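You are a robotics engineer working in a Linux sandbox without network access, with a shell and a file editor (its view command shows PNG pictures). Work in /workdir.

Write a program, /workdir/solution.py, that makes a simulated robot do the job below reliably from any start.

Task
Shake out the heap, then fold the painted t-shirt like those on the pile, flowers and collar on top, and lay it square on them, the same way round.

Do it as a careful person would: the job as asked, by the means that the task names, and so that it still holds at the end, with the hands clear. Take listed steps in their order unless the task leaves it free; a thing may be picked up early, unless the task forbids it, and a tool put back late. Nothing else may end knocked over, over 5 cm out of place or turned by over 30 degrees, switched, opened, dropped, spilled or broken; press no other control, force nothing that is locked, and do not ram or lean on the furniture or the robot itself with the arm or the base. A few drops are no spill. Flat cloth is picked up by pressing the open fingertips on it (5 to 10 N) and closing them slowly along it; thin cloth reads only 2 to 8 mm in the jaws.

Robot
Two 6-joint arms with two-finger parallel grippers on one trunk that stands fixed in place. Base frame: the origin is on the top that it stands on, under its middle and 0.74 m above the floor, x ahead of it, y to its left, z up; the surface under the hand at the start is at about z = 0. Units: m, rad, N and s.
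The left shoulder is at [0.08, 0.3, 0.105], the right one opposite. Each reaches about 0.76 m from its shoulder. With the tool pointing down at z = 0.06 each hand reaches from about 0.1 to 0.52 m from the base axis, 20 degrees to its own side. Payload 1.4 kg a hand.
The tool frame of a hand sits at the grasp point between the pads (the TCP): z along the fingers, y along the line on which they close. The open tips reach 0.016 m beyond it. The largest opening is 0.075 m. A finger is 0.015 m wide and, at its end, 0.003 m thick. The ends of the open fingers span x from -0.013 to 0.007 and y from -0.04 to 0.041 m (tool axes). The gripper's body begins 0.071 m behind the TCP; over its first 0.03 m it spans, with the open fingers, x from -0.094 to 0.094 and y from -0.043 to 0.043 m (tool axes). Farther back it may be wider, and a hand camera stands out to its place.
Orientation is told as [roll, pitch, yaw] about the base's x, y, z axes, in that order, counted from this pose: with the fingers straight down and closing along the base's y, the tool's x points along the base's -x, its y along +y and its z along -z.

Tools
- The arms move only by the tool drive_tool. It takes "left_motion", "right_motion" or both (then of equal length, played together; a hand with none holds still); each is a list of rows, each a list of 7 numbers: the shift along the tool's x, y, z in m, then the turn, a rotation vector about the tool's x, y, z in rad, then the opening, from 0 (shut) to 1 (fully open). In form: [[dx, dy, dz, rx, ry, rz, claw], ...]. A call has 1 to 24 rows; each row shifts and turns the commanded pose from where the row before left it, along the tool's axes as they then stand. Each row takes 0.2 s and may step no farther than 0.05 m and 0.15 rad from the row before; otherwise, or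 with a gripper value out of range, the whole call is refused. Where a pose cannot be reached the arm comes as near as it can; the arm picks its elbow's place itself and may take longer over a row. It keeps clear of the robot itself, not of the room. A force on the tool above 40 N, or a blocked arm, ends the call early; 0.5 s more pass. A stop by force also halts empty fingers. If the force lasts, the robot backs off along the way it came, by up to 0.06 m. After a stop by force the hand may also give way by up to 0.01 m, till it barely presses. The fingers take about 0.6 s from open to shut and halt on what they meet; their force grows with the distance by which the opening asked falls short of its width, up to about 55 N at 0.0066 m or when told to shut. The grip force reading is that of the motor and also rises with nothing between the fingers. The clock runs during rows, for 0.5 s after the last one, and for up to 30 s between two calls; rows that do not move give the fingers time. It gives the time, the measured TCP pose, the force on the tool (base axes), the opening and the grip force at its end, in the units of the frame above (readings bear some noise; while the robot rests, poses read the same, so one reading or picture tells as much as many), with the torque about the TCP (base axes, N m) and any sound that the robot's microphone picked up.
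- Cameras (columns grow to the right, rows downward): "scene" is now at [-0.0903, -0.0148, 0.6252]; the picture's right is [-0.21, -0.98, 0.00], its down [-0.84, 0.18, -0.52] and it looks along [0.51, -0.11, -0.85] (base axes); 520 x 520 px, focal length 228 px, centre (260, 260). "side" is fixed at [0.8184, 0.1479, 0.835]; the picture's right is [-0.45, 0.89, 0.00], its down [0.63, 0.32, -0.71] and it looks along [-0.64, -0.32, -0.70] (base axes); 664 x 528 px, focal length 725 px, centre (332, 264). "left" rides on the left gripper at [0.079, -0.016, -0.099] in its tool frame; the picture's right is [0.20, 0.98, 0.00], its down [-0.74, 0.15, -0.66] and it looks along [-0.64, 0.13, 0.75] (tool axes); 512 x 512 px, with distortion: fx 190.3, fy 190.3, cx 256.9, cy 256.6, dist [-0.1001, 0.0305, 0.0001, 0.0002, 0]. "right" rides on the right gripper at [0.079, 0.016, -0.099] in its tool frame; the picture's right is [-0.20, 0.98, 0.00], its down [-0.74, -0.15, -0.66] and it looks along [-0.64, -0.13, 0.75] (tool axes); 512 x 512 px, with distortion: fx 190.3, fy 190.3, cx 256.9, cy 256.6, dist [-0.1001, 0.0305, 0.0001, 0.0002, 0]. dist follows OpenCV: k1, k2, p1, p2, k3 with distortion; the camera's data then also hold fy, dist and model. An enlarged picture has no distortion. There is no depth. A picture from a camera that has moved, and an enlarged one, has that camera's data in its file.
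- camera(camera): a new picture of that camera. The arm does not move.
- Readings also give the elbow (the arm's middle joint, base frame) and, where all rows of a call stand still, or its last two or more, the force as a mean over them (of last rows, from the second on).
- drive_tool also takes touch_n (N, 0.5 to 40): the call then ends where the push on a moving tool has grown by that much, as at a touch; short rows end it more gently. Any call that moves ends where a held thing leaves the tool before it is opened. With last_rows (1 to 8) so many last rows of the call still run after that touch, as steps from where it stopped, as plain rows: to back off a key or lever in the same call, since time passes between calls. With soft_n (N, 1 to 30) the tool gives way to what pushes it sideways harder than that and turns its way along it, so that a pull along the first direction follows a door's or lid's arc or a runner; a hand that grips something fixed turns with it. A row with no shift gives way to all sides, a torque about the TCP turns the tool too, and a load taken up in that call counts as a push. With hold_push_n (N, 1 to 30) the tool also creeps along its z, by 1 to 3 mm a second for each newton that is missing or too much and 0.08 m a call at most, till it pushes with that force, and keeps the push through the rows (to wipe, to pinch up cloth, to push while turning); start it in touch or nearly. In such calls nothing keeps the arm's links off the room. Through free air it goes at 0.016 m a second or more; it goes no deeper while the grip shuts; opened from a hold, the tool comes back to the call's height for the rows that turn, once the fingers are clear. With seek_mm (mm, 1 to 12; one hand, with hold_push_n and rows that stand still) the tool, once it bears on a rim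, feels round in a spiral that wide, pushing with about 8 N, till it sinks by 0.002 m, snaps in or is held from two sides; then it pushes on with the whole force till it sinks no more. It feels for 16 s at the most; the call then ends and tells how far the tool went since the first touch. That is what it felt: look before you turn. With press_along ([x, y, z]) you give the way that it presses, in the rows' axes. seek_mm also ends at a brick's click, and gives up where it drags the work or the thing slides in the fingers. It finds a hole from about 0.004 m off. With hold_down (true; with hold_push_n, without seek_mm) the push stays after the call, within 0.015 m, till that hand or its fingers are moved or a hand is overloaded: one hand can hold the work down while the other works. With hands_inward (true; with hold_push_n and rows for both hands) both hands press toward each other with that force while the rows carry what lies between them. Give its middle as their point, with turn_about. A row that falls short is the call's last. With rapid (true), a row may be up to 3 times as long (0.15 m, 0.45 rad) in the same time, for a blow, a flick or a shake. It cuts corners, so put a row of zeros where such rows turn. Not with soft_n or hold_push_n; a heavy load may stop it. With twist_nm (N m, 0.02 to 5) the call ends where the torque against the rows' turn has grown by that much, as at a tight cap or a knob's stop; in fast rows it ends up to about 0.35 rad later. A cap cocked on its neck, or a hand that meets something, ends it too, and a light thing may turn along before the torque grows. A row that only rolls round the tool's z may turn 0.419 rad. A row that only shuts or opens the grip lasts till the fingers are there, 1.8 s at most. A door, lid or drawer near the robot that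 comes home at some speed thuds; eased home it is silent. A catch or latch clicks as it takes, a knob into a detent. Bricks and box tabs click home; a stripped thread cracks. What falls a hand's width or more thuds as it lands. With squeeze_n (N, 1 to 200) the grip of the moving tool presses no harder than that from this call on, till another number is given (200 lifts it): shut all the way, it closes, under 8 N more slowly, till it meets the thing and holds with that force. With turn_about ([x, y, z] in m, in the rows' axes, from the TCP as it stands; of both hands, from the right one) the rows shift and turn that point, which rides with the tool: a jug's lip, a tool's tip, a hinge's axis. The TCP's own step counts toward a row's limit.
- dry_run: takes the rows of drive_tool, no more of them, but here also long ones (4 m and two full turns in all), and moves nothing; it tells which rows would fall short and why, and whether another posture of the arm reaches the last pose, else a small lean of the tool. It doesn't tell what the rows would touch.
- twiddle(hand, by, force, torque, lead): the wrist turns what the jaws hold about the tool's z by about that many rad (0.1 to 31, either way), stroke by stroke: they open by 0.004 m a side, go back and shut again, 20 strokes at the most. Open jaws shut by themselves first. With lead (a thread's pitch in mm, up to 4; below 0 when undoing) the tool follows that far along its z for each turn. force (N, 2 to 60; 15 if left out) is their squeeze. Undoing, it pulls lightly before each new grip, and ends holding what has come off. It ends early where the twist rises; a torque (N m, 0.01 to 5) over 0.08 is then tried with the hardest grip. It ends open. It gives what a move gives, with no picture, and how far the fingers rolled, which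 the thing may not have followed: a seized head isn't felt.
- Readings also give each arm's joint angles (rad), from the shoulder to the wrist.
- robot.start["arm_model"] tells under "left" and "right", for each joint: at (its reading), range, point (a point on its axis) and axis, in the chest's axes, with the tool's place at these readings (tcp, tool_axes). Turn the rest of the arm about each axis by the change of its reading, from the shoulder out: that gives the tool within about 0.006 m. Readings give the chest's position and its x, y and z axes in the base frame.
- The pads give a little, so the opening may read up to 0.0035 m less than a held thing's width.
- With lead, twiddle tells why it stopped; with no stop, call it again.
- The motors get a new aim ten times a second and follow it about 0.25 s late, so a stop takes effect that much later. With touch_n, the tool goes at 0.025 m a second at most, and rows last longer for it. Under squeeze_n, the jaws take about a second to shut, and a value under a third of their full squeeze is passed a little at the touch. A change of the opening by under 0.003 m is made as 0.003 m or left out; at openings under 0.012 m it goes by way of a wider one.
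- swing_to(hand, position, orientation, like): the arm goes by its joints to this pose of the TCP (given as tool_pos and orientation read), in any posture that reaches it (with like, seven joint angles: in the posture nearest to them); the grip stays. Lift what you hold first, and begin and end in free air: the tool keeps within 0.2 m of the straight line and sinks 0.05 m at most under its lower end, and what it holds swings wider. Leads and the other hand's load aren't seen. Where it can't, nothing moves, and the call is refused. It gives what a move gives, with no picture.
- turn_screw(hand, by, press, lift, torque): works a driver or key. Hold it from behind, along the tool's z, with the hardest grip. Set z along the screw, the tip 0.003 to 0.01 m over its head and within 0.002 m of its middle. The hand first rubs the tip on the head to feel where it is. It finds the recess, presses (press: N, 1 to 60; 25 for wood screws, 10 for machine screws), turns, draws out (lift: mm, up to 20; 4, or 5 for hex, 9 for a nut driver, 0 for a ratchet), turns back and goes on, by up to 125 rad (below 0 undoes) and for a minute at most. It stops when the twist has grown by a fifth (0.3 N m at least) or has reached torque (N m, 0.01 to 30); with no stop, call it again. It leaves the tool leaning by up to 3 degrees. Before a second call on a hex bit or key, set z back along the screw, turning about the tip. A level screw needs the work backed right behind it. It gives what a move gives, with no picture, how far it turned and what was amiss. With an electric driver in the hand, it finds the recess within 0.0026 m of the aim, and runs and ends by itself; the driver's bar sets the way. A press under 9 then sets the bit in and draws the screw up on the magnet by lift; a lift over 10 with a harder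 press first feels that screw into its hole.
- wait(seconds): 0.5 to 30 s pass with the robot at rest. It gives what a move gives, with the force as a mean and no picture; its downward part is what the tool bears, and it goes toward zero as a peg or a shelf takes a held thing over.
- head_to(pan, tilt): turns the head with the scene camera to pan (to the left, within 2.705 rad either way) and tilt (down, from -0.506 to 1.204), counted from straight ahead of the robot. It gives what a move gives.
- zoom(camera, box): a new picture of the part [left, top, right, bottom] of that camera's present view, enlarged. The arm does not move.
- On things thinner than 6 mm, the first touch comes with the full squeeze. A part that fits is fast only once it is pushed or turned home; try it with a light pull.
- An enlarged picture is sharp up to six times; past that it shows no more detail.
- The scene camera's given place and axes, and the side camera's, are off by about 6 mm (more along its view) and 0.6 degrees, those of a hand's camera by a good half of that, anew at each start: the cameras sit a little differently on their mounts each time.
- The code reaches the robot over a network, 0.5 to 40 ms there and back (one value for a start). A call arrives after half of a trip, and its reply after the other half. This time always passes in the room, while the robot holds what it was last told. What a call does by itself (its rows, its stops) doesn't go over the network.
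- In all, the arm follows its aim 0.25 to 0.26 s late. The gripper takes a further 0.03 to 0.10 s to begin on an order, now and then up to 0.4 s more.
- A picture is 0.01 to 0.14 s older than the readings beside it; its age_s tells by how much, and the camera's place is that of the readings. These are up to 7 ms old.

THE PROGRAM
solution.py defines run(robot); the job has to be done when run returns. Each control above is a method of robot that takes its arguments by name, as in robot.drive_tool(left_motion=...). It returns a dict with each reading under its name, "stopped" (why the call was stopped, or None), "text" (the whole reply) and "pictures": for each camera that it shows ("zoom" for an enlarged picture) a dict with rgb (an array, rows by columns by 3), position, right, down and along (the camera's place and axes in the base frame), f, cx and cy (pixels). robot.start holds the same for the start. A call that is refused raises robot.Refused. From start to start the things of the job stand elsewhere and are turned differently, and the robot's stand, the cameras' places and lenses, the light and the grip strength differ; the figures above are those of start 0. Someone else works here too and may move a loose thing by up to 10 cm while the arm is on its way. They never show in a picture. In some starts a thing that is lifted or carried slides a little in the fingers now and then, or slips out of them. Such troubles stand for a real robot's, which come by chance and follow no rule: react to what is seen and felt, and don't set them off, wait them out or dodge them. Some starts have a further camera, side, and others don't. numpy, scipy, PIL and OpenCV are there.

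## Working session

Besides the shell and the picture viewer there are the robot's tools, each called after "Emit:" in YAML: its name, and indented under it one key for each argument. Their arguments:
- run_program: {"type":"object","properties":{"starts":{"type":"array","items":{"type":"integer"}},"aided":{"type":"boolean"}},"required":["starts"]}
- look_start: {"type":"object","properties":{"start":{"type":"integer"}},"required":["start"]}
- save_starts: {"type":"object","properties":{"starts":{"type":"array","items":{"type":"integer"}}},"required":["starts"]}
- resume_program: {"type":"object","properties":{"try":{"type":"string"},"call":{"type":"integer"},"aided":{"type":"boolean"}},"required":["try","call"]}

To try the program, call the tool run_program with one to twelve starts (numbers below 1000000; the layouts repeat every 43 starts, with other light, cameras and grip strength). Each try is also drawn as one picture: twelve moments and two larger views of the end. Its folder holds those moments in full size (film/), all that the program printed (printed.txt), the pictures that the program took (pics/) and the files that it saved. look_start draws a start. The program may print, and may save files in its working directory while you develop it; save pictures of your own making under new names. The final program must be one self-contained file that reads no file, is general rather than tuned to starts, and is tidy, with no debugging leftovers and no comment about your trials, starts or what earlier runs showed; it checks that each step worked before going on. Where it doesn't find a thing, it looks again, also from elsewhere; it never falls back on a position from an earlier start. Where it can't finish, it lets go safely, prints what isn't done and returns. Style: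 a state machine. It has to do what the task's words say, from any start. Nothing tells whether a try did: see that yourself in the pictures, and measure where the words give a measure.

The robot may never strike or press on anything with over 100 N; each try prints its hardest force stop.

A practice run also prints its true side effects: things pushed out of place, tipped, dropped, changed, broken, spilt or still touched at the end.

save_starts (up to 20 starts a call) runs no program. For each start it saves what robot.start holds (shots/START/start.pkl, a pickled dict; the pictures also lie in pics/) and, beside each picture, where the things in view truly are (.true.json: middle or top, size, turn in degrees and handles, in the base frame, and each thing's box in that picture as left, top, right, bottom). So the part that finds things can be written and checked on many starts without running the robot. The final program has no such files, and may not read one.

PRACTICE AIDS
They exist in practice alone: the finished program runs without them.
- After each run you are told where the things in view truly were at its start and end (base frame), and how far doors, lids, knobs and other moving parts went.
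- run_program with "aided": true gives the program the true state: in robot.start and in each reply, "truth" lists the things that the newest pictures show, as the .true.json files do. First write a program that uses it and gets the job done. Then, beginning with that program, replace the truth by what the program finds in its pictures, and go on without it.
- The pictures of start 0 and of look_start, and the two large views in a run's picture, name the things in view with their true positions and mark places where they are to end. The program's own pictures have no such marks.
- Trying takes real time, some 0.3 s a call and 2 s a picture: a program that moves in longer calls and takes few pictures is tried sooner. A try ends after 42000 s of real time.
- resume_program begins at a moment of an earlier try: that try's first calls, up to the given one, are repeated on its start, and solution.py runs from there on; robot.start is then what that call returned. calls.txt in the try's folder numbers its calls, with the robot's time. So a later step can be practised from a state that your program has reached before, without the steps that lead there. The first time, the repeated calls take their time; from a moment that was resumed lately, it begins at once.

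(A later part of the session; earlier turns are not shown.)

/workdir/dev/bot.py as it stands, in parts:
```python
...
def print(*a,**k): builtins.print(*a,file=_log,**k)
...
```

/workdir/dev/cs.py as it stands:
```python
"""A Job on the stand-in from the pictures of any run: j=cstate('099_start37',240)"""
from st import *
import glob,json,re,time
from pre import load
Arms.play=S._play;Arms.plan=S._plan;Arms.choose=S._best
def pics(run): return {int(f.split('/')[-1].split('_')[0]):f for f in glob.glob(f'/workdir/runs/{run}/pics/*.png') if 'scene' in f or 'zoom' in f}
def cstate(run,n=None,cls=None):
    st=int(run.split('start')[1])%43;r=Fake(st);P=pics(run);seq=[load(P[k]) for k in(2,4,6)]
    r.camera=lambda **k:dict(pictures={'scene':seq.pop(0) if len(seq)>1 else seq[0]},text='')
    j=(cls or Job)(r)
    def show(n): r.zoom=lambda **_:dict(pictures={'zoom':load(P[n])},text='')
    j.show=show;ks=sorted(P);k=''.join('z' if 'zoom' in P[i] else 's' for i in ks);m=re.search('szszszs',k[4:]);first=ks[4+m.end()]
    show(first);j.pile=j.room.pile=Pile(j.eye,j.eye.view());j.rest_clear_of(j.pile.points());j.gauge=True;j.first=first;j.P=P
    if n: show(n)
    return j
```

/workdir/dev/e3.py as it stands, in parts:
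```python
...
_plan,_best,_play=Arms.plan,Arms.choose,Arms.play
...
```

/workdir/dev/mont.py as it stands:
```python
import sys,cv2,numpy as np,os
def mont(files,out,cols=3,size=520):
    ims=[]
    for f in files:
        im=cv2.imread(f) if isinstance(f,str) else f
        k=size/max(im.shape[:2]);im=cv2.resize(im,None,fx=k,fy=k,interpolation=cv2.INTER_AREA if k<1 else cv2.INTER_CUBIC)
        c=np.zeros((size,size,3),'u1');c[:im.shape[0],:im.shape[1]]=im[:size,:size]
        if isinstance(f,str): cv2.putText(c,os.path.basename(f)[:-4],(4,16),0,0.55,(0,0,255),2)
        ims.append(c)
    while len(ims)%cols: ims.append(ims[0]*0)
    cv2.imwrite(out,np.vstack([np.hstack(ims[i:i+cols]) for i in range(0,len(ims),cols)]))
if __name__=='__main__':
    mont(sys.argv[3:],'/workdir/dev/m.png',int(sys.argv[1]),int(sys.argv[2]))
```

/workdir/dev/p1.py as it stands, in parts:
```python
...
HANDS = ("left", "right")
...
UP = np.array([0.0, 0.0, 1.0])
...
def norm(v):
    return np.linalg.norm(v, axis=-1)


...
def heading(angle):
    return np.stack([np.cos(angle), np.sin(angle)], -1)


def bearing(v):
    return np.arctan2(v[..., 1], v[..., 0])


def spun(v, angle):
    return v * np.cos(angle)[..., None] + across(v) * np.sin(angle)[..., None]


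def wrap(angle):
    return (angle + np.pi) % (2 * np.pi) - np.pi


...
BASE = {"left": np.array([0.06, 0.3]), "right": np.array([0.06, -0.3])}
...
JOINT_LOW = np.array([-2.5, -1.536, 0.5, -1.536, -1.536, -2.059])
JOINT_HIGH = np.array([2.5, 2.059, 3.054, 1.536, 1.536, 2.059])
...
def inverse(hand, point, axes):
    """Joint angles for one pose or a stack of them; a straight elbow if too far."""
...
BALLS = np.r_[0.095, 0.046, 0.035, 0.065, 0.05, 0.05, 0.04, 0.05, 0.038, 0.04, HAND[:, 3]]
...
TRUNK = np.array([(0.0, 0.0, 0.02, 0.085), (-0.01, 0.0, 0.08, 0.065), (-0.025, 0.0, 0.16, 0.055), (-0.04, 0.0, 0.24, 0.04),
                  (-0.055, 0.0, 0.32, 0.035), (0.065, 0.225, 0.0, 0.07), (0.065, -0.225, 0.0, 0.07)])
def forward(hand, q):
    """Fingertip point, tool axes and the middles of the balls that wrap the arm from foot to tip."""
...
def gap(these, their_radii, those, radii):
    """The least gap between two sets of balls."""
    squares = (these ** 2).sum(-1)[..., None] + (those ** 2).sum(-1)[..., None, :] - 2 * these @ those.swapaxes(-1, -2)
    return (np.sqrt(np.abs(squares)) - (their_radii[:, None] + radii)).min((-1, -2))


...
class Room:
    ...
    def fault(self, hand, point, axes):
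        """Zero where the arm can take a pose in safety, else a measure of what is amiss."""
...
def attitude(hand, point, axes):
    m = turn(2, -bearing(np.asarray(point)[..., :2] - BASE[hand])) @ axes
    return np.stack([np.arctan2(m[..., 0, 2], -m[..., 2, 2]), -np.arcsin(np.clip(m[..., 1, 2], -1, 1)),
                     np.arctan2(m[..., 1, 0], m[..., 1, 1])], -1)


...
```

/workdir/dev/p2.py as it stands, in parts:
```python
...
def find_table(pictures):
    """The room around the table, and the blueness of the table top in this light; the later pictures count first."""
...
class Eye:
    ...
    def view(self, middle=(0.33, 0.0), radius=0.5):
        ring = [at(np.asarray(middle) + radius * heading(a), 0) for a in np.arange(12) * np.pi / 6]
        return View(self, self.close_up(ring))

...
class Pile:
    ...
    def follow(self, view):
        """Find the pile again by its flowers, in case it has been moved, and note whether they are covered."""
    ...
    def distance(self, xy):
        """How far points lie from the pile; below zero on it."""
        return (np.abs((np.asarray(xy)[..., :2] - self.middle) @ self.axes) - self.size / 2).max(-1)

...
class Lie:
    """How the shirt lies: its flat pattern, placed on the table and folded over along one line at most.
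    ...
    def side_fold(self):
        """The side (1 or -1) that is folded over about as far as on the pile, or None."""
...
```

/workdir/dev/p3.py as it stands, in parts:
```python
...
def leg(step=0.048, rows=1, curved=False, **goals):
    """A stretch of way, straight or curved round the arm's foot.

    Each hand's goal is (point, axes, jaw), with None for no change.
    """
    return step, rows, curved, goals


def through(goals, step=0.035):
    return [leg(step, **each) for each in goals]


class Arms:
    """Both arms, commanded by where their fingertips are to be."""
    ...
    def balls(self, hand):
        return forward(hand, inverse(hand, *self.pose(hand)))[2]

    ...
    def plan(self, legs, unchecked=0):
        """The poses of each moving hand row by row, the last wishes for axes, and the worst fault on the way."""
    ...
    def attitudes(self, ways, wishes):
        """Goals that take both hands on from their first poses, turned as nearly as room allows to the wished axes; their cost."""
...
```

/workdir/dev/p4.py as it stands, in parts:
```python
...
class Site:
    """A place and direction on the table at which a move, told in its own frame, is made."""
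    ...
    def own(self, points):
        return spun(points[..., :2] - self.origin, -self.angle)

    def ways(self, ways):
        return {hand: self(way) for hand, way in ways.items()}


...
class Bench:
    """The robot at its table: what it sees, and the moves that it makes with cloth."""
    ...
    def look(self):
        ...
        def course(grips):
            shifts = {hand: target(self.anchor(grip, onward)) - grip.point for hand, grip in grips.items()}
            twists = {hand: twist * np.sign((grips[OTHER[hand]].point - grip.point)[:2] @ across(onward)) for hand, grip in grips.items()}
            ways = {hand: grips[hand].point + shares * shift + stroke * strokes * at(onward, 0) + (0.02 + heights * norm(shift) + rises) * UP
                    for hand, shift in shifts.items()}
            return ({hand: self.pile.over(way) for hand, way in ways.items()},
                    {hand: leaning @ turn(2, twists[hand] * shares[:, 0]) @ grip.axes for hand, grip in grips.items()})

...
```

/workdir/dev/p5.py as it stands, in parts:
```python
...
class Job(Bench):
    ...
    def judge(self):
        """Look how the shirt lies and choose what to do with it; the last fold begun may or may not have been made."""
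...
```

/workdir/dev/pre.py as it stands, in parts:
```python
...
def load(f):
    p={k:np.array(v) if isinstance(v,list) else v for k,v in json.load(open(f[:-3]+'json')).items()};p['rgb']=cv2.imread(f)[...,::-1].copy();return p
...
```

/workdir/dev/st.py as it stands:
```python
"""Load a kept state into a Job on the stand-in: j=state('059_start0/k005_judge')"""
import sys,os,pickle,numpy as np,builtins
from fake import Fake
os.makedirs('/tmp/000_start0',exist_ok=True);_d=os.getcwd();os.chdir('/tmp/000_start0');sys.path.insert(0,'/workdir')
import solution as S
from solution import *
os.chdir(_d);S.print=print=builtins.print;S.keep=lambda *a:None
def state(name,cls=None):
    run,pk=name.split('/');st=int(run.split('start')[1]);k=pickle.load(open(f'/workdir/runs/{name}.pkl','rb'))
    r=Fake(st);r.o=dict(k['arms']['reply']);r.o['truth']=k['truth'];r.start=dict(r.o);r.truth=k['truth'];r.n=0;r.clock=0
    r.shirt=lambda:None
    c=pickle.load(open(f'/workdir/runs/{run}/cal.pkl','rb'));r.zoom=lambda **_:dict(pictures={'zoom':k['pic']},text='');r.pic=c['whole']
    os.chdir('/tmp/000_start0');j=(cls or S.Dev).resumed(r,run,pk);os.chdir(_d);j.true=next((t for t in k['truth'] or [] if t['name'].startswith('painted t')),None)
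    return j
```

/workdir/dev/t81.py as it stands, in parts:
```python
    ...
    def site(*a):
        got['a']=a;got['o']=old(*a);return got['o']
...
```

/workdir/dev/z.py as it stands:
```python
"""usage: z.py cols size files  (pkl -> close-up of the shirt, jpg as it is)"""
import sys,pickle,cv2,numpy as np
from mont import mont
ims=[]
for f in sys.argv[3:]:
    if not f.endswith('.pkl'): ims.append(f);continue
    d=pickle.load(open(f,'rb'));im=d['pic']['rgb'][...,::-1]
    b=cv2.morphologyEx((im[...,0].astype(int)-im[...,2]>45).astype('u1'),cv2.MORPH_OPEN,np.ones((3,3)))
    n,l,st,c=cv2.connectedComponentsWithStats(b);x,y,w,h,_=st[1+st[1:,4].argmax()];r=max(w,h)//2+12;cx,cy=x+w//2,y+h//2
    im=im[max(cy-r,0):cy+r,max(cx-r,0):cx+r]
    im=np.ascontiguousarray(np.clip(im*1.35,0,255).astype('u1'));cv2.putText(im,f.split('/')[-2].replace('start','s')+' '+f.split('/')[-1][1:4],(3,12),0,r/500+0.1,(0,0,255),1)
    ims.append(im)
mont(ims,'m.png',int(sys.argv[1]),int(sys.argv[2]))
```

View /workdir/dev/m.png

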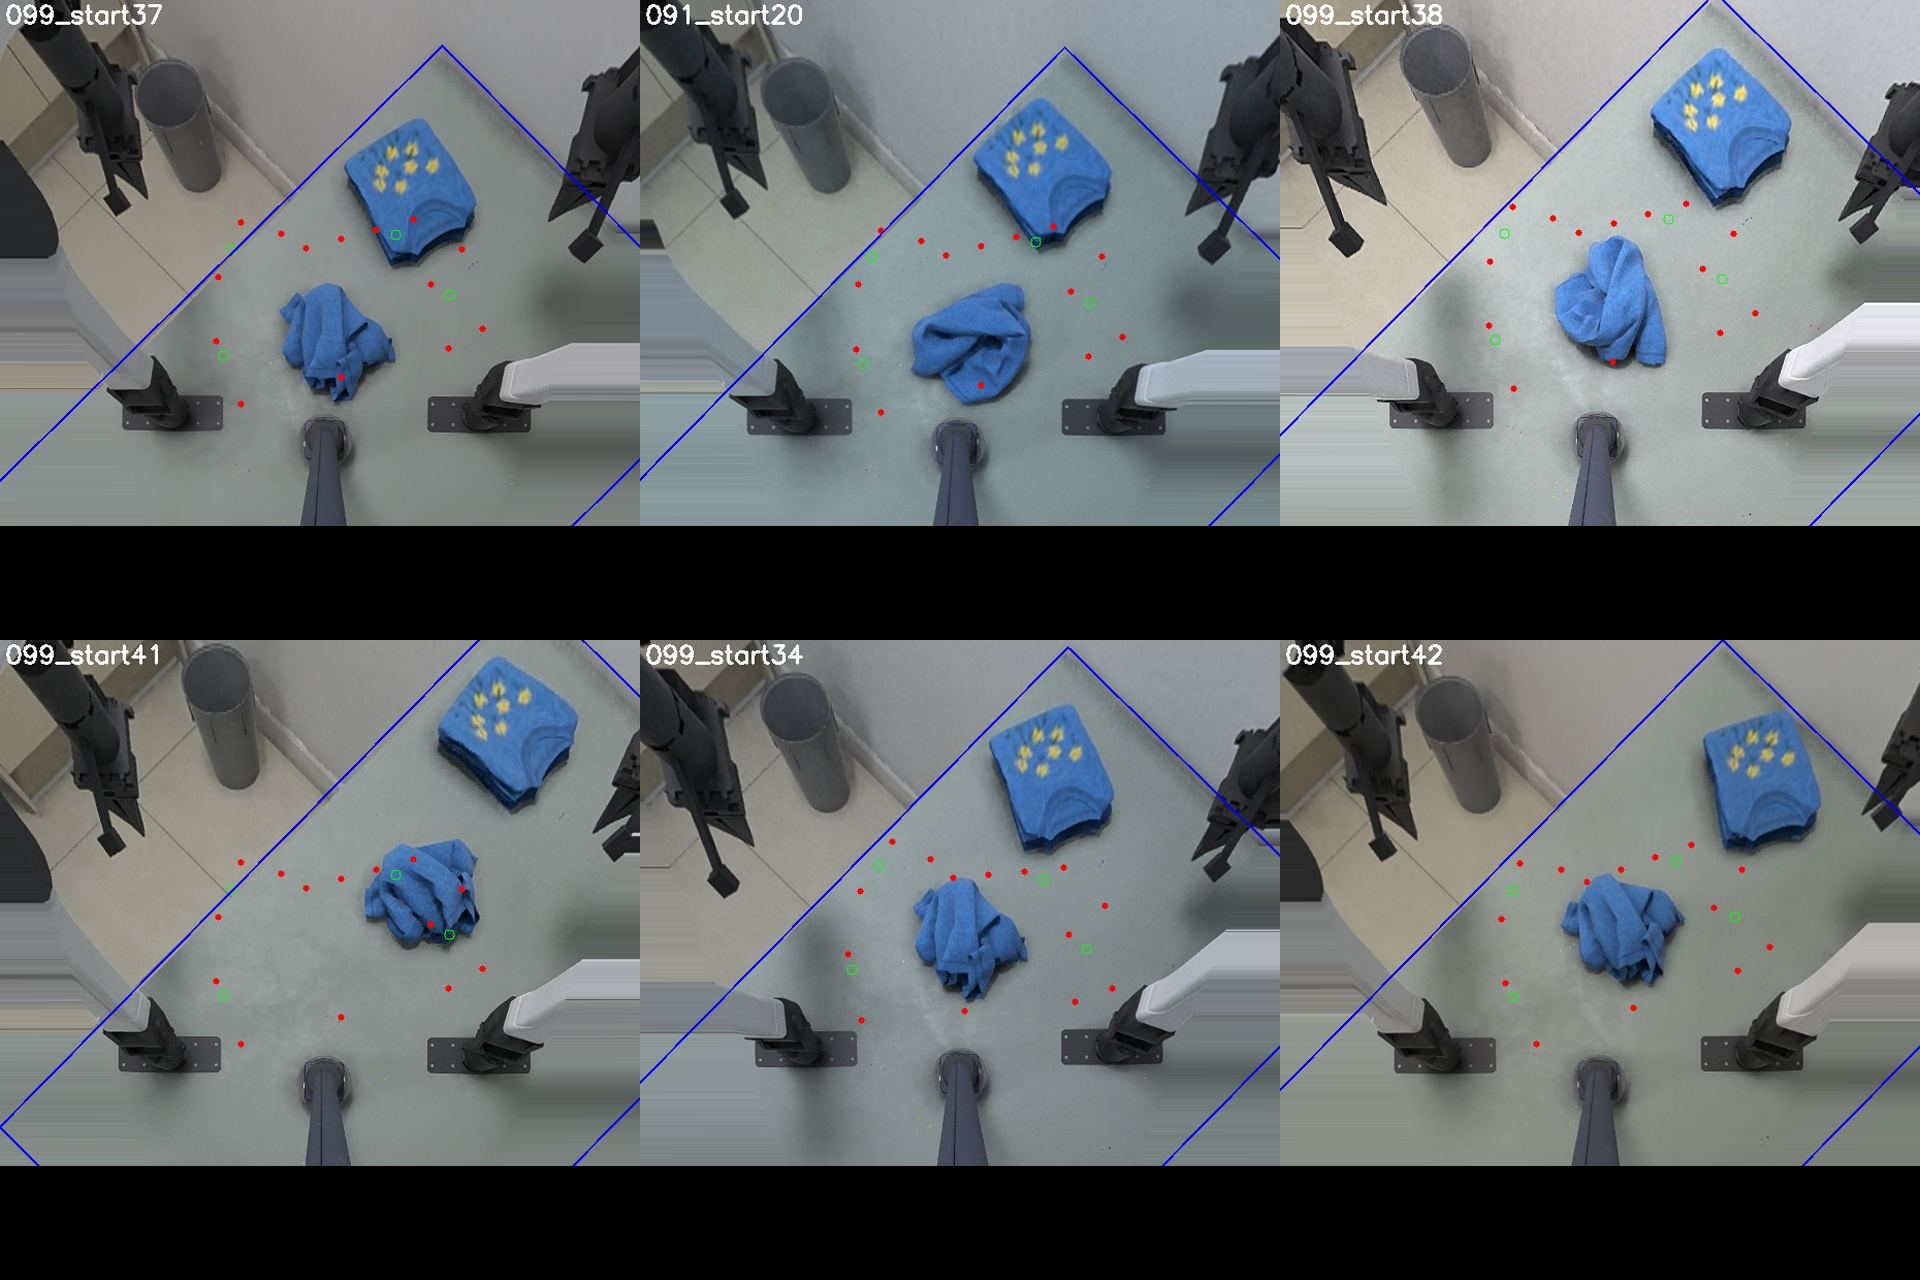

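```bash
cd /workdir/dev; cat > t82.py <<'E'
from st import *
import json,glob
for s in range(43):
    T=[t for f in glob.glob(f'../shots/{s}/pics/*.true.json') for t in json.load(open(f))['things']]
    p=sorted([t for t in T if t['name'].startswith('folded')],key=lambda t:-t['centre'][2])[0]
    c=np.array(p['centre'][:2])+spun(np.array([[1,1],[1,-1],[-1,-1],[-1,1]])*[.0945,.1145],np.radians(np.array(p['yaw'])))
    k=norm(c).argmin()
    st=pickle.load(open(f'../shots/{s}/start.pkl','rb'));r,_=find_table([st['pictures']['scene']]);i=np.argmax(r.normals@[1,.3])
    print(s,p['centre'][:2],p['yaw'],'near corner',c[k],round(norm(c[k]),3),'edge',np.degrees(bearing(r.normals[i])).round(),r.offsets[i].round(3))
E
python3 t82.py
```

```text
0 [0.589, -0.306] 146.0 near corner [ 0.447 -0.348] 0.566 edge 44.0 0.44
1 [0.513, -0.234] 154.0 near corner [ 0.378 -0.295] 0.48 edge 46.0 0.44
2 [0.542, 0.139] 162.0 near corner [0.417 0.059] 0.421 edge 0.0 0.765
3 [0.558, 0.186] 147.0 near corner [0.416 0.141] 0.44 edge 1.0 0.76
4 [0.537, 0.2] -168.0 near corner [0.468 0.068] 0.473 edge 0.0 0.755
5 [0.59, 0.162] -172.0 near corner [0.512 0.035] 0.514 edge 0.0 0.74
6 [0.52, 0.153] -153.0 near corner [0.384 0.212] 0.439 edge 2.0 0.785
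7 [0.487, -0.223] 110.0 near corner [ 0.347 -0.173] 0.388 edge 46.0 0.445
8 [0.56, 0.184] -155.0 near corner [0.426 0.248] 0.493 edge 0.0 0.765
9 [0.496, 0.227] 166.0 near corner [0.377 0.139] 0.401 edge 2.0 0.76
10 [0.519, 0.132] -150.0 near corner [0.38  0.184] 0.422 edge 0.0 0.75
11 [0.38, 0.403] -131.0 near corner [0.232 0.407] 0.468 edge 44.0 0.81
12 [0.568, 0.194] -147.0 near corner [0.426 0.239] 0.489 edge 1.0 0.735
13 [0.378, 0.366] -151.0 near corner [0.351 0.22 ] 0.414 edge 45.0 0.71
14 [0.561, 0.135] -172.0 near corner [0.483 0.008] 0.483 edge 0.0 0.745
15 [0.512, -0.183] 121.0 near corner [ 0.365 -0.161] 0.399 edge 46.0 0.43
16 [0.535, -0.264] 153.0 near corner [ 0.399 -0.323] 0.513 edge 46.0 0.44
17 [0.49, -0.306] 134.0 near corner [ 0.342 -0.318] 0.467 edge 46.0 0.405
18 [0.604, -0.247] 135.0 near corner [ 0.456 -0.261] 0.526 edge 46.0 0.45
19 [0.511, -0.262] 145.0 near corner [ 0.368 -0.302] 0.476 edge 46.0 0.44
20 [0.506, -0.16] 131.0 near corner [ 0.358 -0.164] 0.393 edge 45.0 0.4
21 [0.613, 0.212] -176.0 near corner [0.527 0.091] 0.535 edge 1.0 0.79
22 [0.578, 0.167] 159.0 near corner [0.449 0.094] 0.458 edge 0.0 0.765
23 [0.534, -0.173] 129.0 near corner [ 0.386 -0.172] 0.422 edge 45.0 0.445
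24 [0.544, 0.156] -167.0 near corner [0.478 0.023] 0.478 edge 1.0 0.745
25 [0.564, 0.126] -161.0 near corner [0.437 0.203] 0.482 edge 2.0 0.77
26 [0.549, 0.212] 178.0 near corner [0.451 0.101] 0.462 edge 2.0 0.74
27 [0.559, 0.175] -165.0 near corner [0.497 0.04 ] 0.499 edge 0.0 0.735
28 [0.52, 0.212] -173.0 near corner [0.44  0.087] 0.449 edge 0.0 0.755
29 [0.548, 0.177] 161.0 near corner [0.421 0.1  ] 0.433 edge 0.0 0.79
30 [0.509, 0.221] -160.0 near corner [0.459 0.081] 0.466 edge 1.0 0.76
31 [0.524, 0.187] 147.0 near corner [0.382 0.142] 0.408 edge 0.0 0.755
32 [0.612, -0.22] 126.0 near corner [ 0.464 -0.211] 0.509 edge 46.0 0.445
33 [0.565, 0.163] -167.0 near corner [0.499 0.03 ] 0.5 edge 0.0 0.73
34 [0.56, -0.178] 112.0 near corner [ 0.418 -0.133] 0.439 edge 46.0 0.445
35 [0.552, 0.192] 174.0 near corner [0.446 0.088] 0.455 edge 0.0 0.765
36 [0.502, 0.211] -169.0 near corner [0.431 0.081] 0.439 edge 1.0 0.76
37 [0.471, -0.156] 120.0 near corner [ 0.325 -0.131] 0.35 edge 46.0 0.375
38 [0.573, -0.227] 133.0 near corner [ 0.425 -0.236] 0.486 edge 46.0 0.455
39 [0.394, 0.406] -141.0 near corner [0.393 0.258] 0.47 edge 46.0 0.775
40 [0.408, 0.389] -126.0 near corner [0.26 0.38] 0.46 edge 46.0 0.815
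41 [0.658, -0.341] 142.0 near corner [ 0.513 -0.373] 0.634 edge 46.0 0.385
42 [0.573, -0.311] 106.0 near corner [ 0.437 -0.252] 0.504 edge 46.0 0.435
```

```bash
cd /workdir/dev; for r in 098_start7 091_start20; do echo == $r; grep -E "^(STATE|SETBACK|SITE|BOX|CHECK|KEEP)" ../runs/$r/log.txt | cut -c1-150 | tail -42; done; python3 z.py 4 480 $(ls ../runs/098_start7/k*judge.jpg | tail -6) $(ls ../runs/091_start20/k*judge.jpg | tail -6)
```

```text
== 098_start7
STATE rehang call 113 t 129.9 wall 977
STATE lay_across call 117 t 137.9 wall 1064
SITE ['left', 'right'] [0.27  0.075] 10.0 0.07 cpu 0.03
SITE ['left', 'right'] [0.21  0.045] 0.0 0.28 cpu 0.1
STATE judge call 125 t 151.5 wall 1280
KEEP k004_judge 127
STATE spread call 127 t 152.8 wall 1286
SITE ['right', 'left'] [0.24  0.015] 10.0 16.12 cpu 14.88
STATE judge call 139 t 190.2 wall 1574
KEEP k005_judge 141
STATE spread call 141 t 192.4 wall 1581
STATE rehang call 141 t 192.4 wall 1582
STATE take_corner call 141 t 192.4 wall 1582
SITE ['left'] [ 0.3   -0.015] -80.0 0.01 cpu 0.05
SITE ['right'] [0.27  0.105] 140.0 0.05 cpu 0.06
STATE shake_out call 145 t 200.7 wall 1639
KEEP k006_shake_out 149
STATE lay_across call 153 t 221.4 wall 1985
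SITE ['left', 'right'] [0.27  0.075] 10.0 0.07 cpu 0.03
SITE ['left', 'right'] [0.21  0.045] 0.0 0.24 cpu 0.11
STATE judge call 161 t 235.4 wall 2255
KEEP k007_judge 163
STATE take_corner call 163 t 237.0 wall 2257
SITE ['left'] [ 0.3   -0.015] -80.0 0.01 cpu 0.05
SITE ['right'] [0.27  0.105] 140.0 0.05 cpu 0.06
STATE shake_out call 167 t 244.8 wall 2353
KEEP k008_shake_out 171
STATE lay_across call 175 t 260.4 wall 2743
SITE ['left', 'right'] [0.27  0.075] 10.0 0.07 cpu 0.04
SITE ['left', 'right'] [0.21  0.045] 0.0 0.24 cpu 0.1
STATE judge call 184 t 275.3 wall 3084
KEEP k009_judge 186
STATE take_corner call 186 t 277.2 wall 3089
SITE ['left'] [ 0.3   -0.015] -80.0 0.01 cpu 0.05
SITE ['right'] [0.27  0.105] 140.0 0.05 cpu 0.06
STATE shake_out call 190 t 285.0 wall 3183
KEEP k010_shake_out 194
STATE lay_across call 198 t 300.6 wall 3762
SITE ['left', 'right'] [0.27  0.075] 10.0 0.07 cpu 0.03
SITE ['left', 'right'] [0.21  0.045] 0.0 0.24 cpu 0.1
STATE judge call 207 t 316.1 wall 4670
KEEP k011_judge 209
== 091_start20
SITE ['left', 'right'] [ 0.165 -0.075] 24.0 1.22 cpu 0.14
STATE judge call 119 t 161.5 wall 2818
KEEP k005_judge 121
STATE take_corner call 121 t 163.2 wall 2821
SITE ['left'] [ 0.285 -0.015] -80.0 0.01 cpu 0.05
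SITE ['right'] [0.3   0.015] 80.0 0.01 cpu 0.05
STATE shake_out call 125 t 171.6 wall 2958
KEEP k006_shake_out 129
STATE lay_across call 133 t 186.9 wall 3444
SITE ['left', 'right'] [ 0.27  -0.045] 0.0 0.03 cpu 0.03
SITE ['left', 'right'] [ 0.18  -0.075] 28.0 0.99 cpu 0.1
STATE judge call 142 t 201.7 wall 3994
KEEP k007_judge 144
STATE spread call 144 t 203.4 wall 3996
SITE ['right', 'left'] [ 0.21  -0.015] 15.0 26.65 cpu 15.0
SETBACK the hands have no room for the next move
STATE recover call 144 t 203.4 wall 4014
STATE judge call 144 t 203.4 wall 4014
KEEP k008_judge 145
STATE spread call 145 t 203.4 wall 4030
SITE ['right', 'left'] [ 0.21  -0.015] 15.0 26.65 cpu 14.82
SETBACK the hands have no room for the next move
STATE recover call 145 t 203.4 wall 4048
STATE judge call 145 t 203.4 wall 4048
KEEP k009_judge 146
STATE spread call 146 t 203.4 wall 4064
SITE ['right', 'left'] [ 0.21  -0.015] 15.0 26.65 cpu 15.87
SETBACK the hands have no room for the next move
STATE recover call 146 t 203.4 wall 4082
STATE judge call 146 t 203.4 wall 4082
KEEP k010_judge 147
STATE rehang call 147 t 203.4 wall 4098
STATE take_corner call 147 t 203.4 wall 4099
SITE ['left'] [ 0.285 -0.015] -80.0 0.01 cpu 0.04
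SITE ['right'] [0.3   0.015] 80.0 0.01 cpu 0.04
STATE shake_out call 151 t 263.8 wall 4229
KEEP k011_shake_out 155
STATE lay_across call 159 t 279.3 wall 4691
SITE ['left', 'right'] [ 0.27  -0.045] 0.0 0.03 cpu 0.03
SITE ['left', 'right'] [ 0.18  -0.075] 28.0 1.17 cpu 0.09
STATE judge call 168 t 294.6 wall 5161
KEEP k012_judge 170
```

View /workdir/dev/m.png

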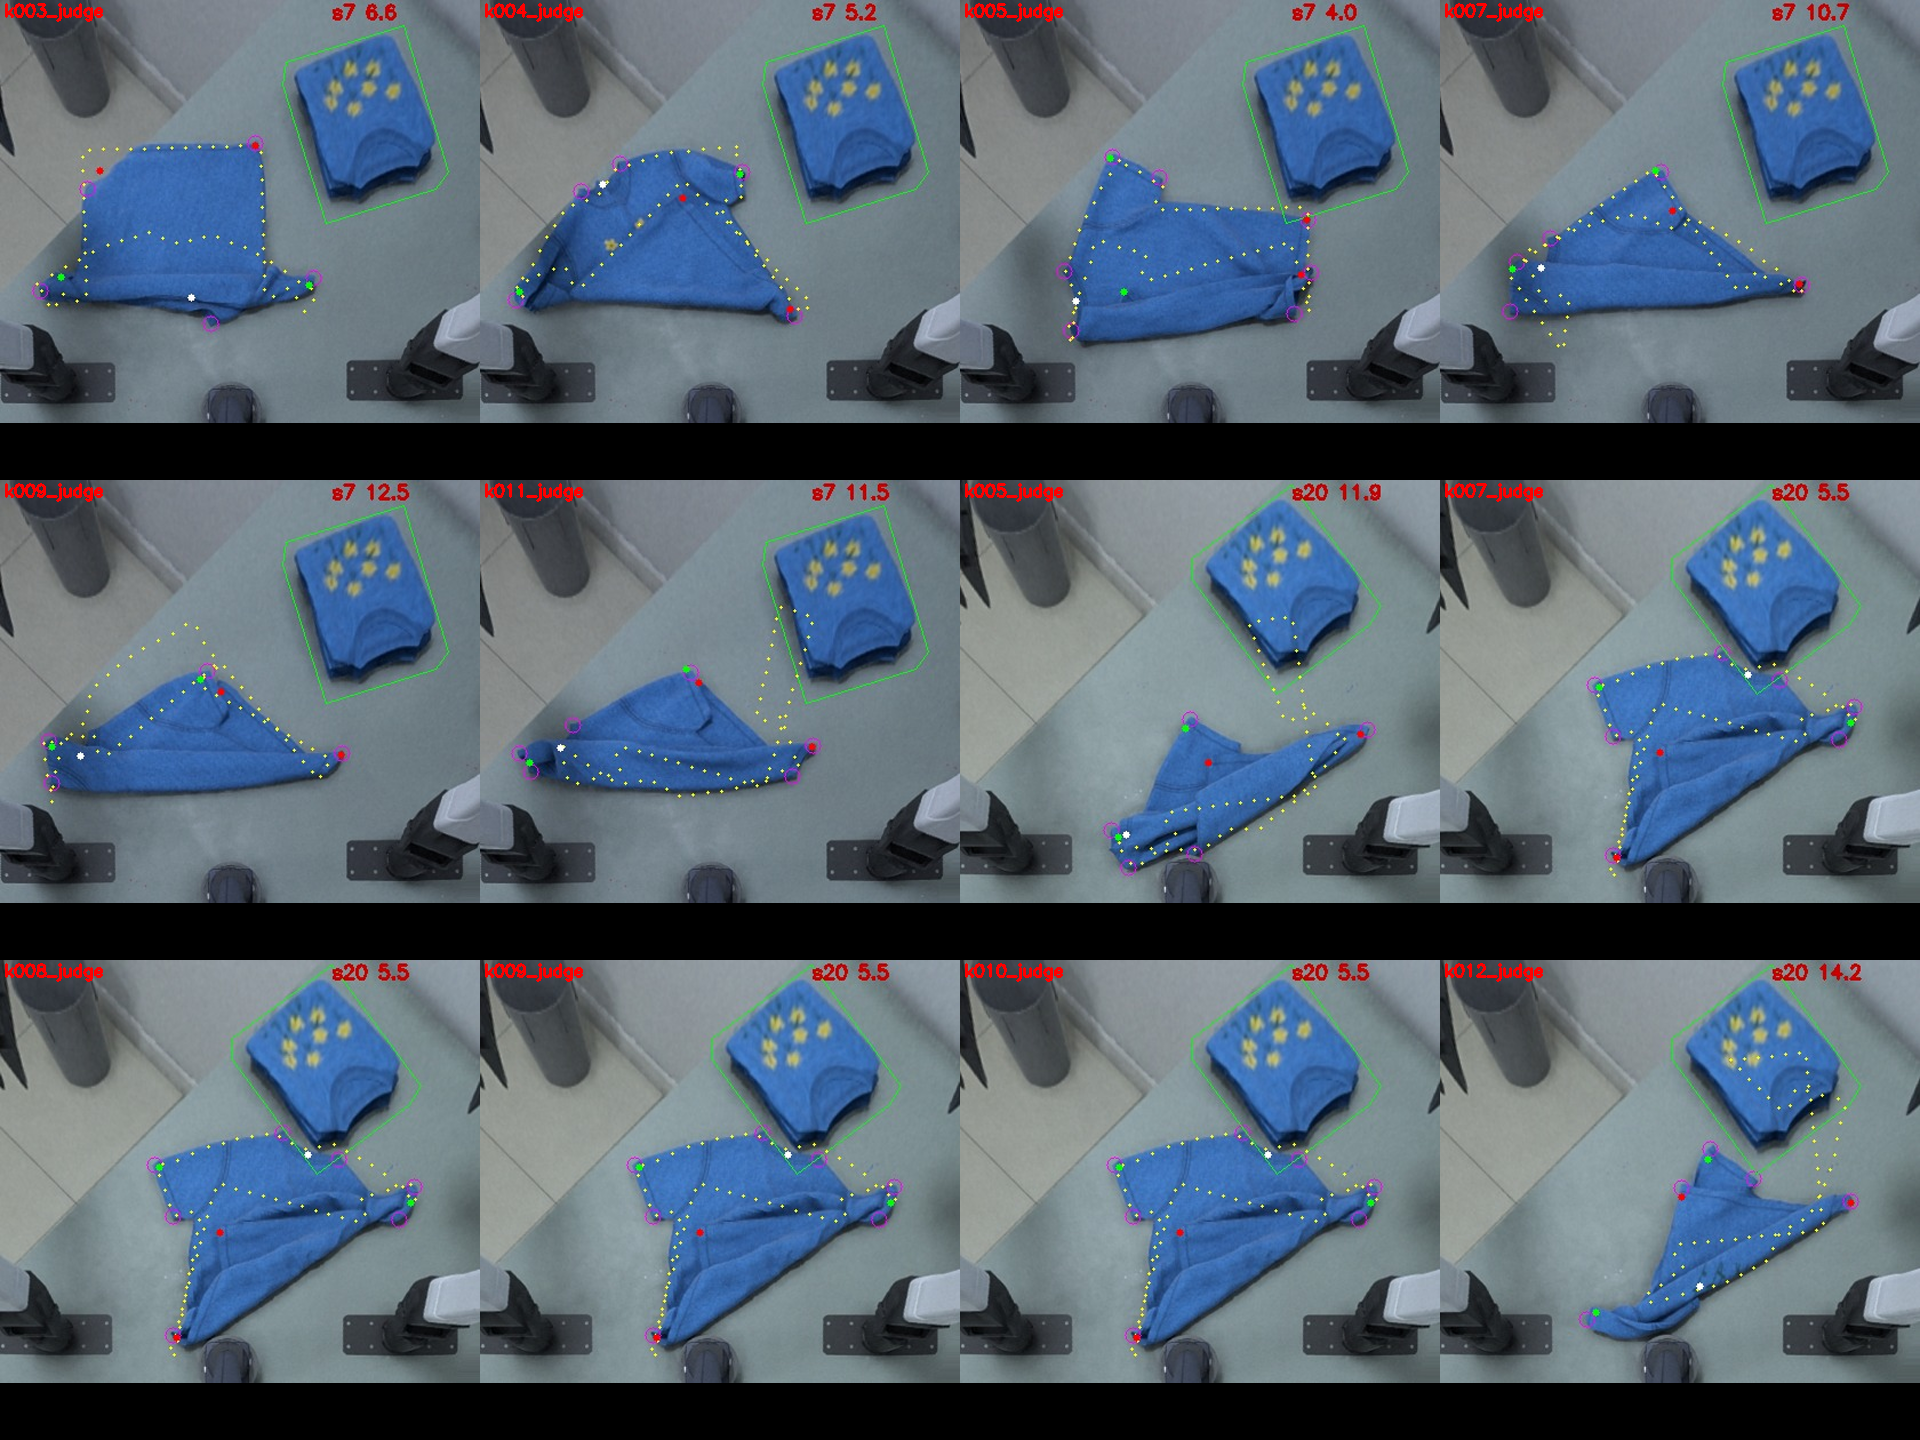

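```bash
cd /workdir/dev; cat > t83.py <<'E'
"""where the shirt really lies after spread, fold_side, fold_half in the site's frame"""
from cs import *
for run in sorted(glob.glob('../runs/09[78]_*')):
    run=run.split('/')[-1];site=None;prev=None
    for l in open(f'../runs/{run}/log.txt'):
        w=l.split()
        if l.startswith('STATE') and w[1] not in('judge',): prev=w[1]
        if l.startswith('SITE') and prev=='spread':
            v=[float(x) for x in re.findall(r'-?\d+\.?\d*',l)];site=Site(np.array(v[:2]),np.radians(v[2]))
        if l.startswith('KEEP') and 'judge' in l and prev=='spread':
            j=state(f'{run}/{w[1]}');j.state='x';j.save=lambda *a:None;g=Bench.look(j);lie=Lie(g);f=lie.fit
            if lie.side_fold() is not None: print(run,'lie',site.own(f[:2]),np.degrees(wrap(f[2]-site.angle)).round(),np.degrees(wrap(f[3]-site.angle-np.pi)).round(),round(f[4]-heading(f[3])@site.origin,3),round(lie.misfit*1000,1))
        if l.startswith('BOX') and prev in('fold_side','fold_half'):
            v=[float(x) for x in re.findall(r'-?\d+\.?\d*',l)];print('    ',prev,site.own(np.array(v[:2])),np.degrees(wrap(np.radians(v[2])-site.angle-np.pi*(prev=='fold_half'))).round(),v[3:])
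E
python3 t83.py
```

```text
097_start17 lie [0.016 0.221] 0.0 -1.0 0.075 2.4
     fold_side [0.025 0.001] -4.0 [0.194, 0.427, 0.924, 0.013]
     fold_half [ 0.006 -0.209] -7.0 [0.183, 0.21, 0.82, 0.006]
097_start2 lie [-0.001  0.219] 2.0 -2.0 0.082 1.4
     fold_side [ 0.009 -0.003] -4.0 [0.18, 0.429, 0.948, 0.002]
     fold_half [-0.006 -0.227] 23.0 [0.176, 0.217, 0.913, 0.025]
097_start24 lie [0.013 0.206] -2.0 -1.0 0.088 1.8
     fold_side [ 0.011 -0.018] -2.0 [0.187, 0.427, 0.938, 0.002]
     fold_half [ 0.005 -0.215] -3.0 [0.187, 0.229, 0.855, 0.004]
097_start29 lie [-0.001  0.218] 1.0 -4.0 0.077 1.4
     fold_side [ 0.014 -0.004] -4.0 [0.184, 0.428, 0.937, 0.005]
     fold_half [ 0.01  -0.233] 26.0 [0.173, 0.203, 0.937, 0.033]
097_start4 lie [0.034 0.206] -4.0 -4.0 0.079 1.5
     fold_side [ 0.011 -0.009] -3.0 [0.208, 0.425, 0.912, 0.004]
     fold_half [-0.006 -0.21 ] -2.0 [0.187, 0.238, 0.915, 0.017]
097_start8 lie [0.015 0.212] -2.0 -4.0 0.085 1.2
     fold_side [ 0.008 -0.006] -6.0 [0.186, 0.426, 0.95, 0.004]
     fold_half [ 0.    -0.236] 8.0 [0.181, 0.235, 0.887, 0.011]
098_start0 lie [0.04  0.207] -5.0 -3.0 0.078 1.5
     fold_side [ 0.023 -0.01 ] -5.0 [0.198, 0.421, 0.956, 0.002]
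     fold_half [ 0.011 -0.215] -8.0 [0.201, 0.23, 0.903, 0.02]
098_start16 lie [0.004 0.216] -2.0 -2.0 0.088 1.8
098_start18 lie [-0.008  0.214] 1.0 -1.0 0.093 1.5
     fold_side [ 0.    -0.007] -2.0 [0.177, 0.421, 0.956, 0.004]
     fold_half [-0.017 -0.219] 27.0 [0.171, 0.215, 0.908, 0.017]
098_start32 lie [0.002 0.217] 1.0 -1.0 0.09 1.7
     fold_side [ 0.011 -0.001] -1.0 [0.188, 0.421, 0.961, 0.003]
     fold_half [ 0.006 -0.196] -5.0 [0.184, 0.218, 0.939, 0.013]
```

```bash
cd /workdir/dev; cat > t84.py <<'E'
from cs import *
j=state('091_start20/k007_judge');j.state='x';j.save=lambda *a:None
def parts(room,hand,point,axes):
    q = inverse(hand, point, axes);tip, _, balls = forward(hand, q);outward = point[..., :2] - BASE[hand]
    return dict(lim=np.maximum(JOINT_LOW + 0.05 - q, q - JOINT_HIGH + 0.05).clip(0),own=gap(balls[..., 7:, :], BALLS[7:], balls[..., :4, :], BALLS[:4]) - 0.02,trunk=gap(balls[..., 4:, :], BALLS[4:], TRUNK[:, :3], TRUNK[:, 3]) - 0.005,
      folded=0.07 - ((balls[..., 8, :2] - BASE[hand]) * outward).sum(-1) / norm(outward),r=norm(outward))
def bc(choices,course):
    for grips,cost in choices[:1]:
        goals,more=j.arms.attitudes(*course(grips))
        print('  cost',round(cost,2),'more',round(more,2),{h:g.point[:2] for h,g in grips.items()})
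        lifted = leg(**{hand: (grip.point + 0.025 * UP, grip.axes, None) for hand, grip in grips.items()})
        print('   faults',np.array([j.arms.plan([lifted,*through(goals[:k+1])],k+1)[2] for k in range(len(goals))]))
        for g in goals:
            for h in HANDS:
                if j.room.fault(h,*g[h][:2])>0.002: print(h,g[h][0],attitude(h,*g[h][:2]),parts(j.room,h,*g[h][:2]))
    raise Setback
j.best_course=bc;f=j.judge()
with suppress(Setback): f()
E
python3 t84.py; python3 - <<'E'
import cv2
a=cv2.imread('/workdir/shots/37/pics/000_side.png');b=cv2.imread('/workdir/shots/20/pics/000_side.png')
import numpy as np
cv2.imwrite('/workdir/dev/m.png',cv2.resize(a if b is None else np.hstack([a,cv2.resize(b,a.shape[1::-1])]),None,fx=1.4,fy=1.4))
E
```

```text
LOOK x  area 0.085 pile [ 0.507 -0.161] 126
SITE ['right', 'left'] [0.225 0.   ] 10.0 26.24 cpu 12.19
  cost 2.89 more 21.57 {'left': array([0.387, 0.01 ]), 'right': array([0.069, 0.079])}
   faults [0.    0.    0.    0.    0.    0.    0.    0.008 0.008 0.   ]
right [ 0.152 -0.22   0.045] [-0.287  0.573 -1.322] {'lim': array([0., 0., 0., 0., 0., 0.]), 'own': np.float64(1.1959104382123359e-05), 'trunk': np.float64(0.004488268879585801), 'folded': np.float64(-0.09937471202982451), 'r': np.float64(0.12198862730387201)}
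```

View /workdir/dev/m.png

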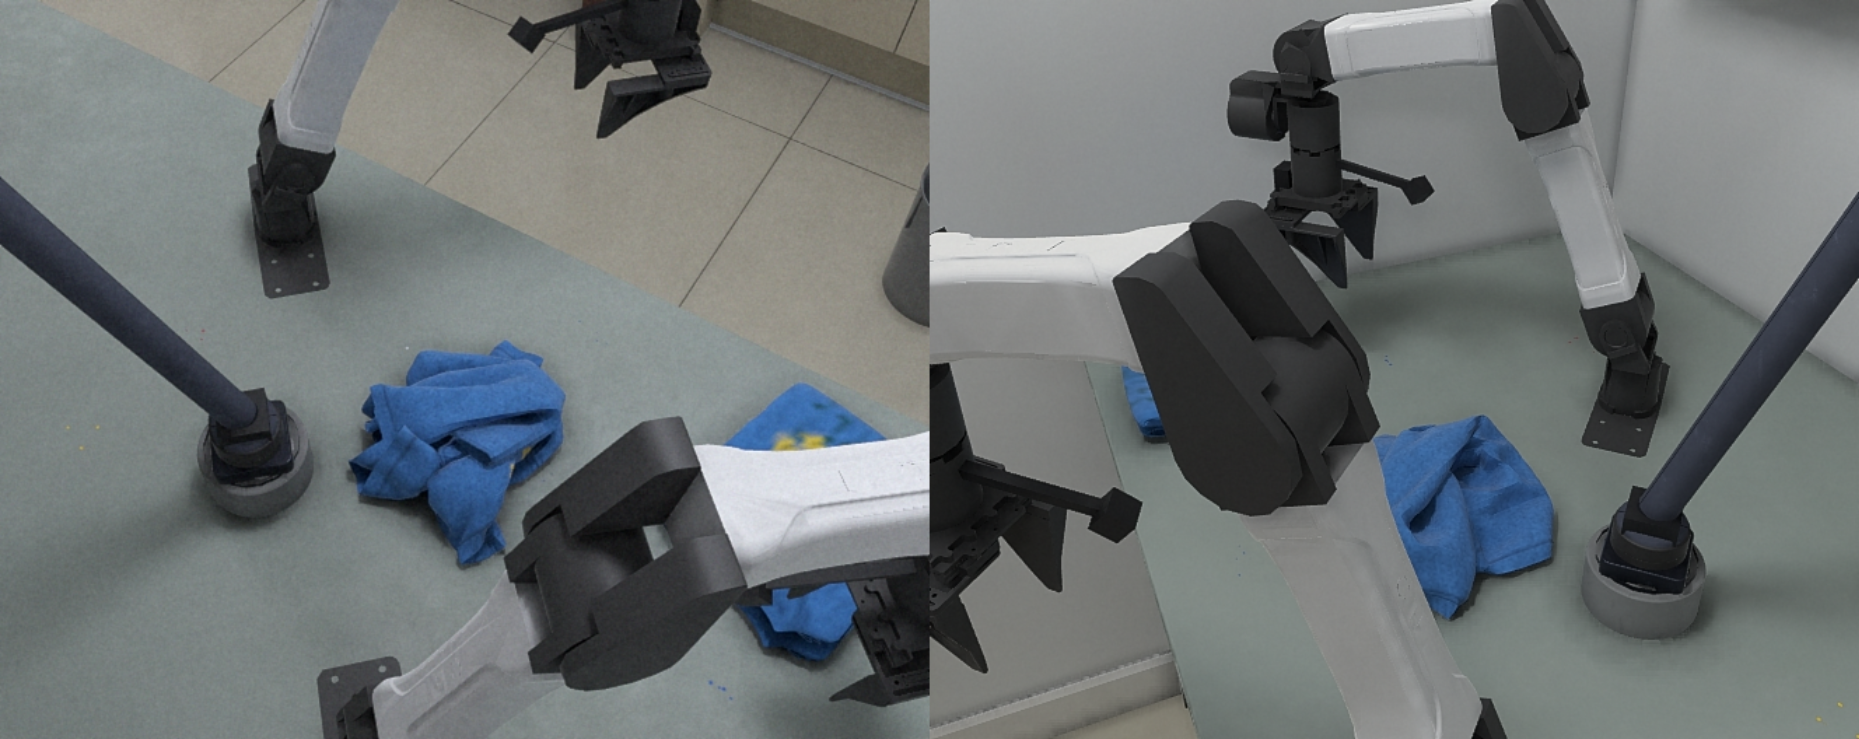

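```bash
cd /workdir/dev; cat > t85.py <<'E'
from cs import *
for run in sys.argv[1:]:
    j=cstate(run);ks=sorted(j.P);m0=j.pile.middle.copy();a0=j.pile.angle;out=[]
    for a,n in zip(ks,ks[1:]):
        if n>j.first and 'zoom' in j.P[n]:
            p=json.load(open(j.P[n][:-3]+'json'))
            if abs(p['f']-json.load(open(j.P[j.first][:-3]+'json'))['f'])>5: out.append('.');continue
            j.show(n);j.pile.follow(j.eye.view());out.append(f"{n}:{'C' if j.pile.covered else (((j.pile.middle-m0)@j.pile.axes*1000).round().astype(int).tolist(),round(np.degrees(j.pile.angle-a0)))}")
    print(run,*out);print(open(f'../runs/{run}/printed.txt').read())
E
python3 t85.py 099_start33 099_start34 099_start41
```

```text
099_start33 95:([0, 0], 0) 113:([0, 0], 0) 123:([0, 0], 0) 140:([0, 0], 0) 149:([0, 0], 0) 165:([0, 0], 0) 174:([0, 0], 0) 187:([-27, -21], 1) 201:([-27, -21], 1) 210:([-27, -21], 1) 225:([-27, -21], 1) 234:([-27, -21], 1) 249:([-27, -21], 1) 264:([-27, -21], 1) . 278:([-27, -21], 1) 287:([-27, -21], 1) 302:([-27, -21], 1) . 316:([-27, -21], 1) 326:([-27, -21], 1) 336:([-27, -21], 1) . . . 365:([-27, -21], 1) 375:([-27, -21], 1) 384:([-27, -21], 1) 400:([-27, -21], 1) 408:([-27, -21], 1) 424:([-27, -21], 1) 438:([-27, -21], 1) . 452:([-27, -21], 1) . 465:([-27, -21], 1) . 479:([-27, -21], 1) 488:([-27, -21], 1) 497:([-27, -21], 1) 505:([-27, -21], 1) . . .
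spread: a hand holds too little cloth
Beginning again: the shirt is on the pile, but its edges are not on those of the pile, it is not of the pile's size, a part of it sticks out
lay_across: the arms have no clear way
stack: a hand holds too little cloth

099_start34 107:([0, 0], 0) 125:([0, 0], 0) 141:([0, 0], 0) . 155:([0, 0], 0) 171:([0, 0], 0) . 185:([0, 0], 0) . 200:([0, 0], 0) 210:([0, 0], 0) 221:([0, 0], 0) . . . 250:([0, 0], 0) 267:([0, 0], 0) 275:([0, 0], 0) 290:([0, 0], 0) 299:([0, 0], 0) 315:([0, 0], 0) . 328:([0, 0], 0) . 342:([0, 0], 0) . 355:([0, 0], 0) 370:([0, 0], 0) 378:([0, 0], 0) 393:([0, 0], 0) . 407:([0, 0], 0) 416:([0, 0], 0) 431:([0, 0], 0) . 445:([0, 0], 0) . 458:([0, 0], 0) . 472:([0, 0], 0) 481:([0, 0], 0) 482:([0, 0], 0) 494:([0, 0], 0) 501:([0, 0], 0) . . . 530:([-1, 0], 0) 545:([-1, 0], 0) 554:([-1, 0], 0) 569:([-1, 0], 0) 577:([-1, 0], 0) 592:([-1, 0], 0) 605:([-1, 0], 0) . 618:([-1, 0], 0) . 633:([-1, 0], 0) 642:([-1, 0], 0) 652:([-1, 0], 0) . . .
Beginning again: the shirt is on the pile, but a part of it sticks out
fold_half: the hands have no room for the next move
stack: a hand holds too little cloth
Beginning again: the shirt is on the pile, but it is not of the pile's size

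099_start41 103:C 108:([0, 0], 0) 118:([0, 0], 0) 136:([0, 0], 0) 146:([0, 0], 0) 162:([0, 0], 0) 172:([0, 0], 0) 188:([0, 0], 0) . 203:([0, 0], 0) 204:([0, 0], 0) 205:([0, 0], 0) 206:([0, 0], 0) 215:([0, 0], 0) 231:([0, 0], 0) . 246:([0, 0], 0) 256:([0, 0], 0) 266:([0, 0], 0) 277:([0, 0], 0) . . .
shake_out: the shirt's tail is out of reach
fold_side: the hands have no room for the next move
fold_side: the hands have no room for the next move
fold_side: the hands have no room for the next move
```

```bash
cd /workdir/dev; P=../runs/099_start33/pics; python3 z.py 4 480 $P/174_zoom.png $P/187_zoom.png ../runs/099_start41/pics/203_zoom.png ../runs/099_start41/pics/103_zoom.png; cat > t86.py <<'E'
from cs import *
j=cstate('099_start33',174);f=j.judge();print(f.__name__)
def play(s,ways,*a):
    print('call')
    for i in range(0,len(next(iter(ways.values()))),2):
        o=[]
        for h,w in ways.items():
            p,ax,_=w[i];b=forward(h,inverse(h,p,ax))[2];c=np.hypot(j.pile.distance(b).clip(0),(b[:,2]-0.042).clip(0))-BALLS
            o+=[h[0],p,'ball',c.argmin(),c.min().round(3)]
        print('  ',*o)
    S._play(s,ways,*a)
Arms.play=play;f()
E
python3 t86.py | head -60
```

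```text
take_corner
call
   l [0.329 0.252 0.148] ball 18 0.143
   l [0.291 0.11  0.125] ball 12 0.162
   l [0.191 0.007 0.105] ball 12 0.204
   l [ 0.138 -0.021  0.097] ball 12 0.246
   l [ 0.087 -0.037  0.09 ] ball 0 0.265
   l [ 0.087 -0.037  0.055] ball 0 0.265
call
   l [ 0.087 -0.037  0.039] ball 0 0.265
   l [ 0.087 -0.037  0.006] ball 0 0.265
   l [ 0.094 -0.04  -0.013] ball 0 0.265
call
   l [ 0.098 -0.041 -0.024] ball 0 0.265
   l [ 0.099 -0.041 -0.025] ball 0 0.265
   l [ 0.1   -0.042 -0.027] ball 0 0.265
   l [ 0.101 -0.042 -0.028] ball 0 0.265
   l [ 0.099 -0.041 -0.025] ball 0 0.265
call
   l [ 0.095 -0.04  -0.009] ball 0 0.265
   l [ 0.087 -0.037  0.025] ball 0 0.265
```

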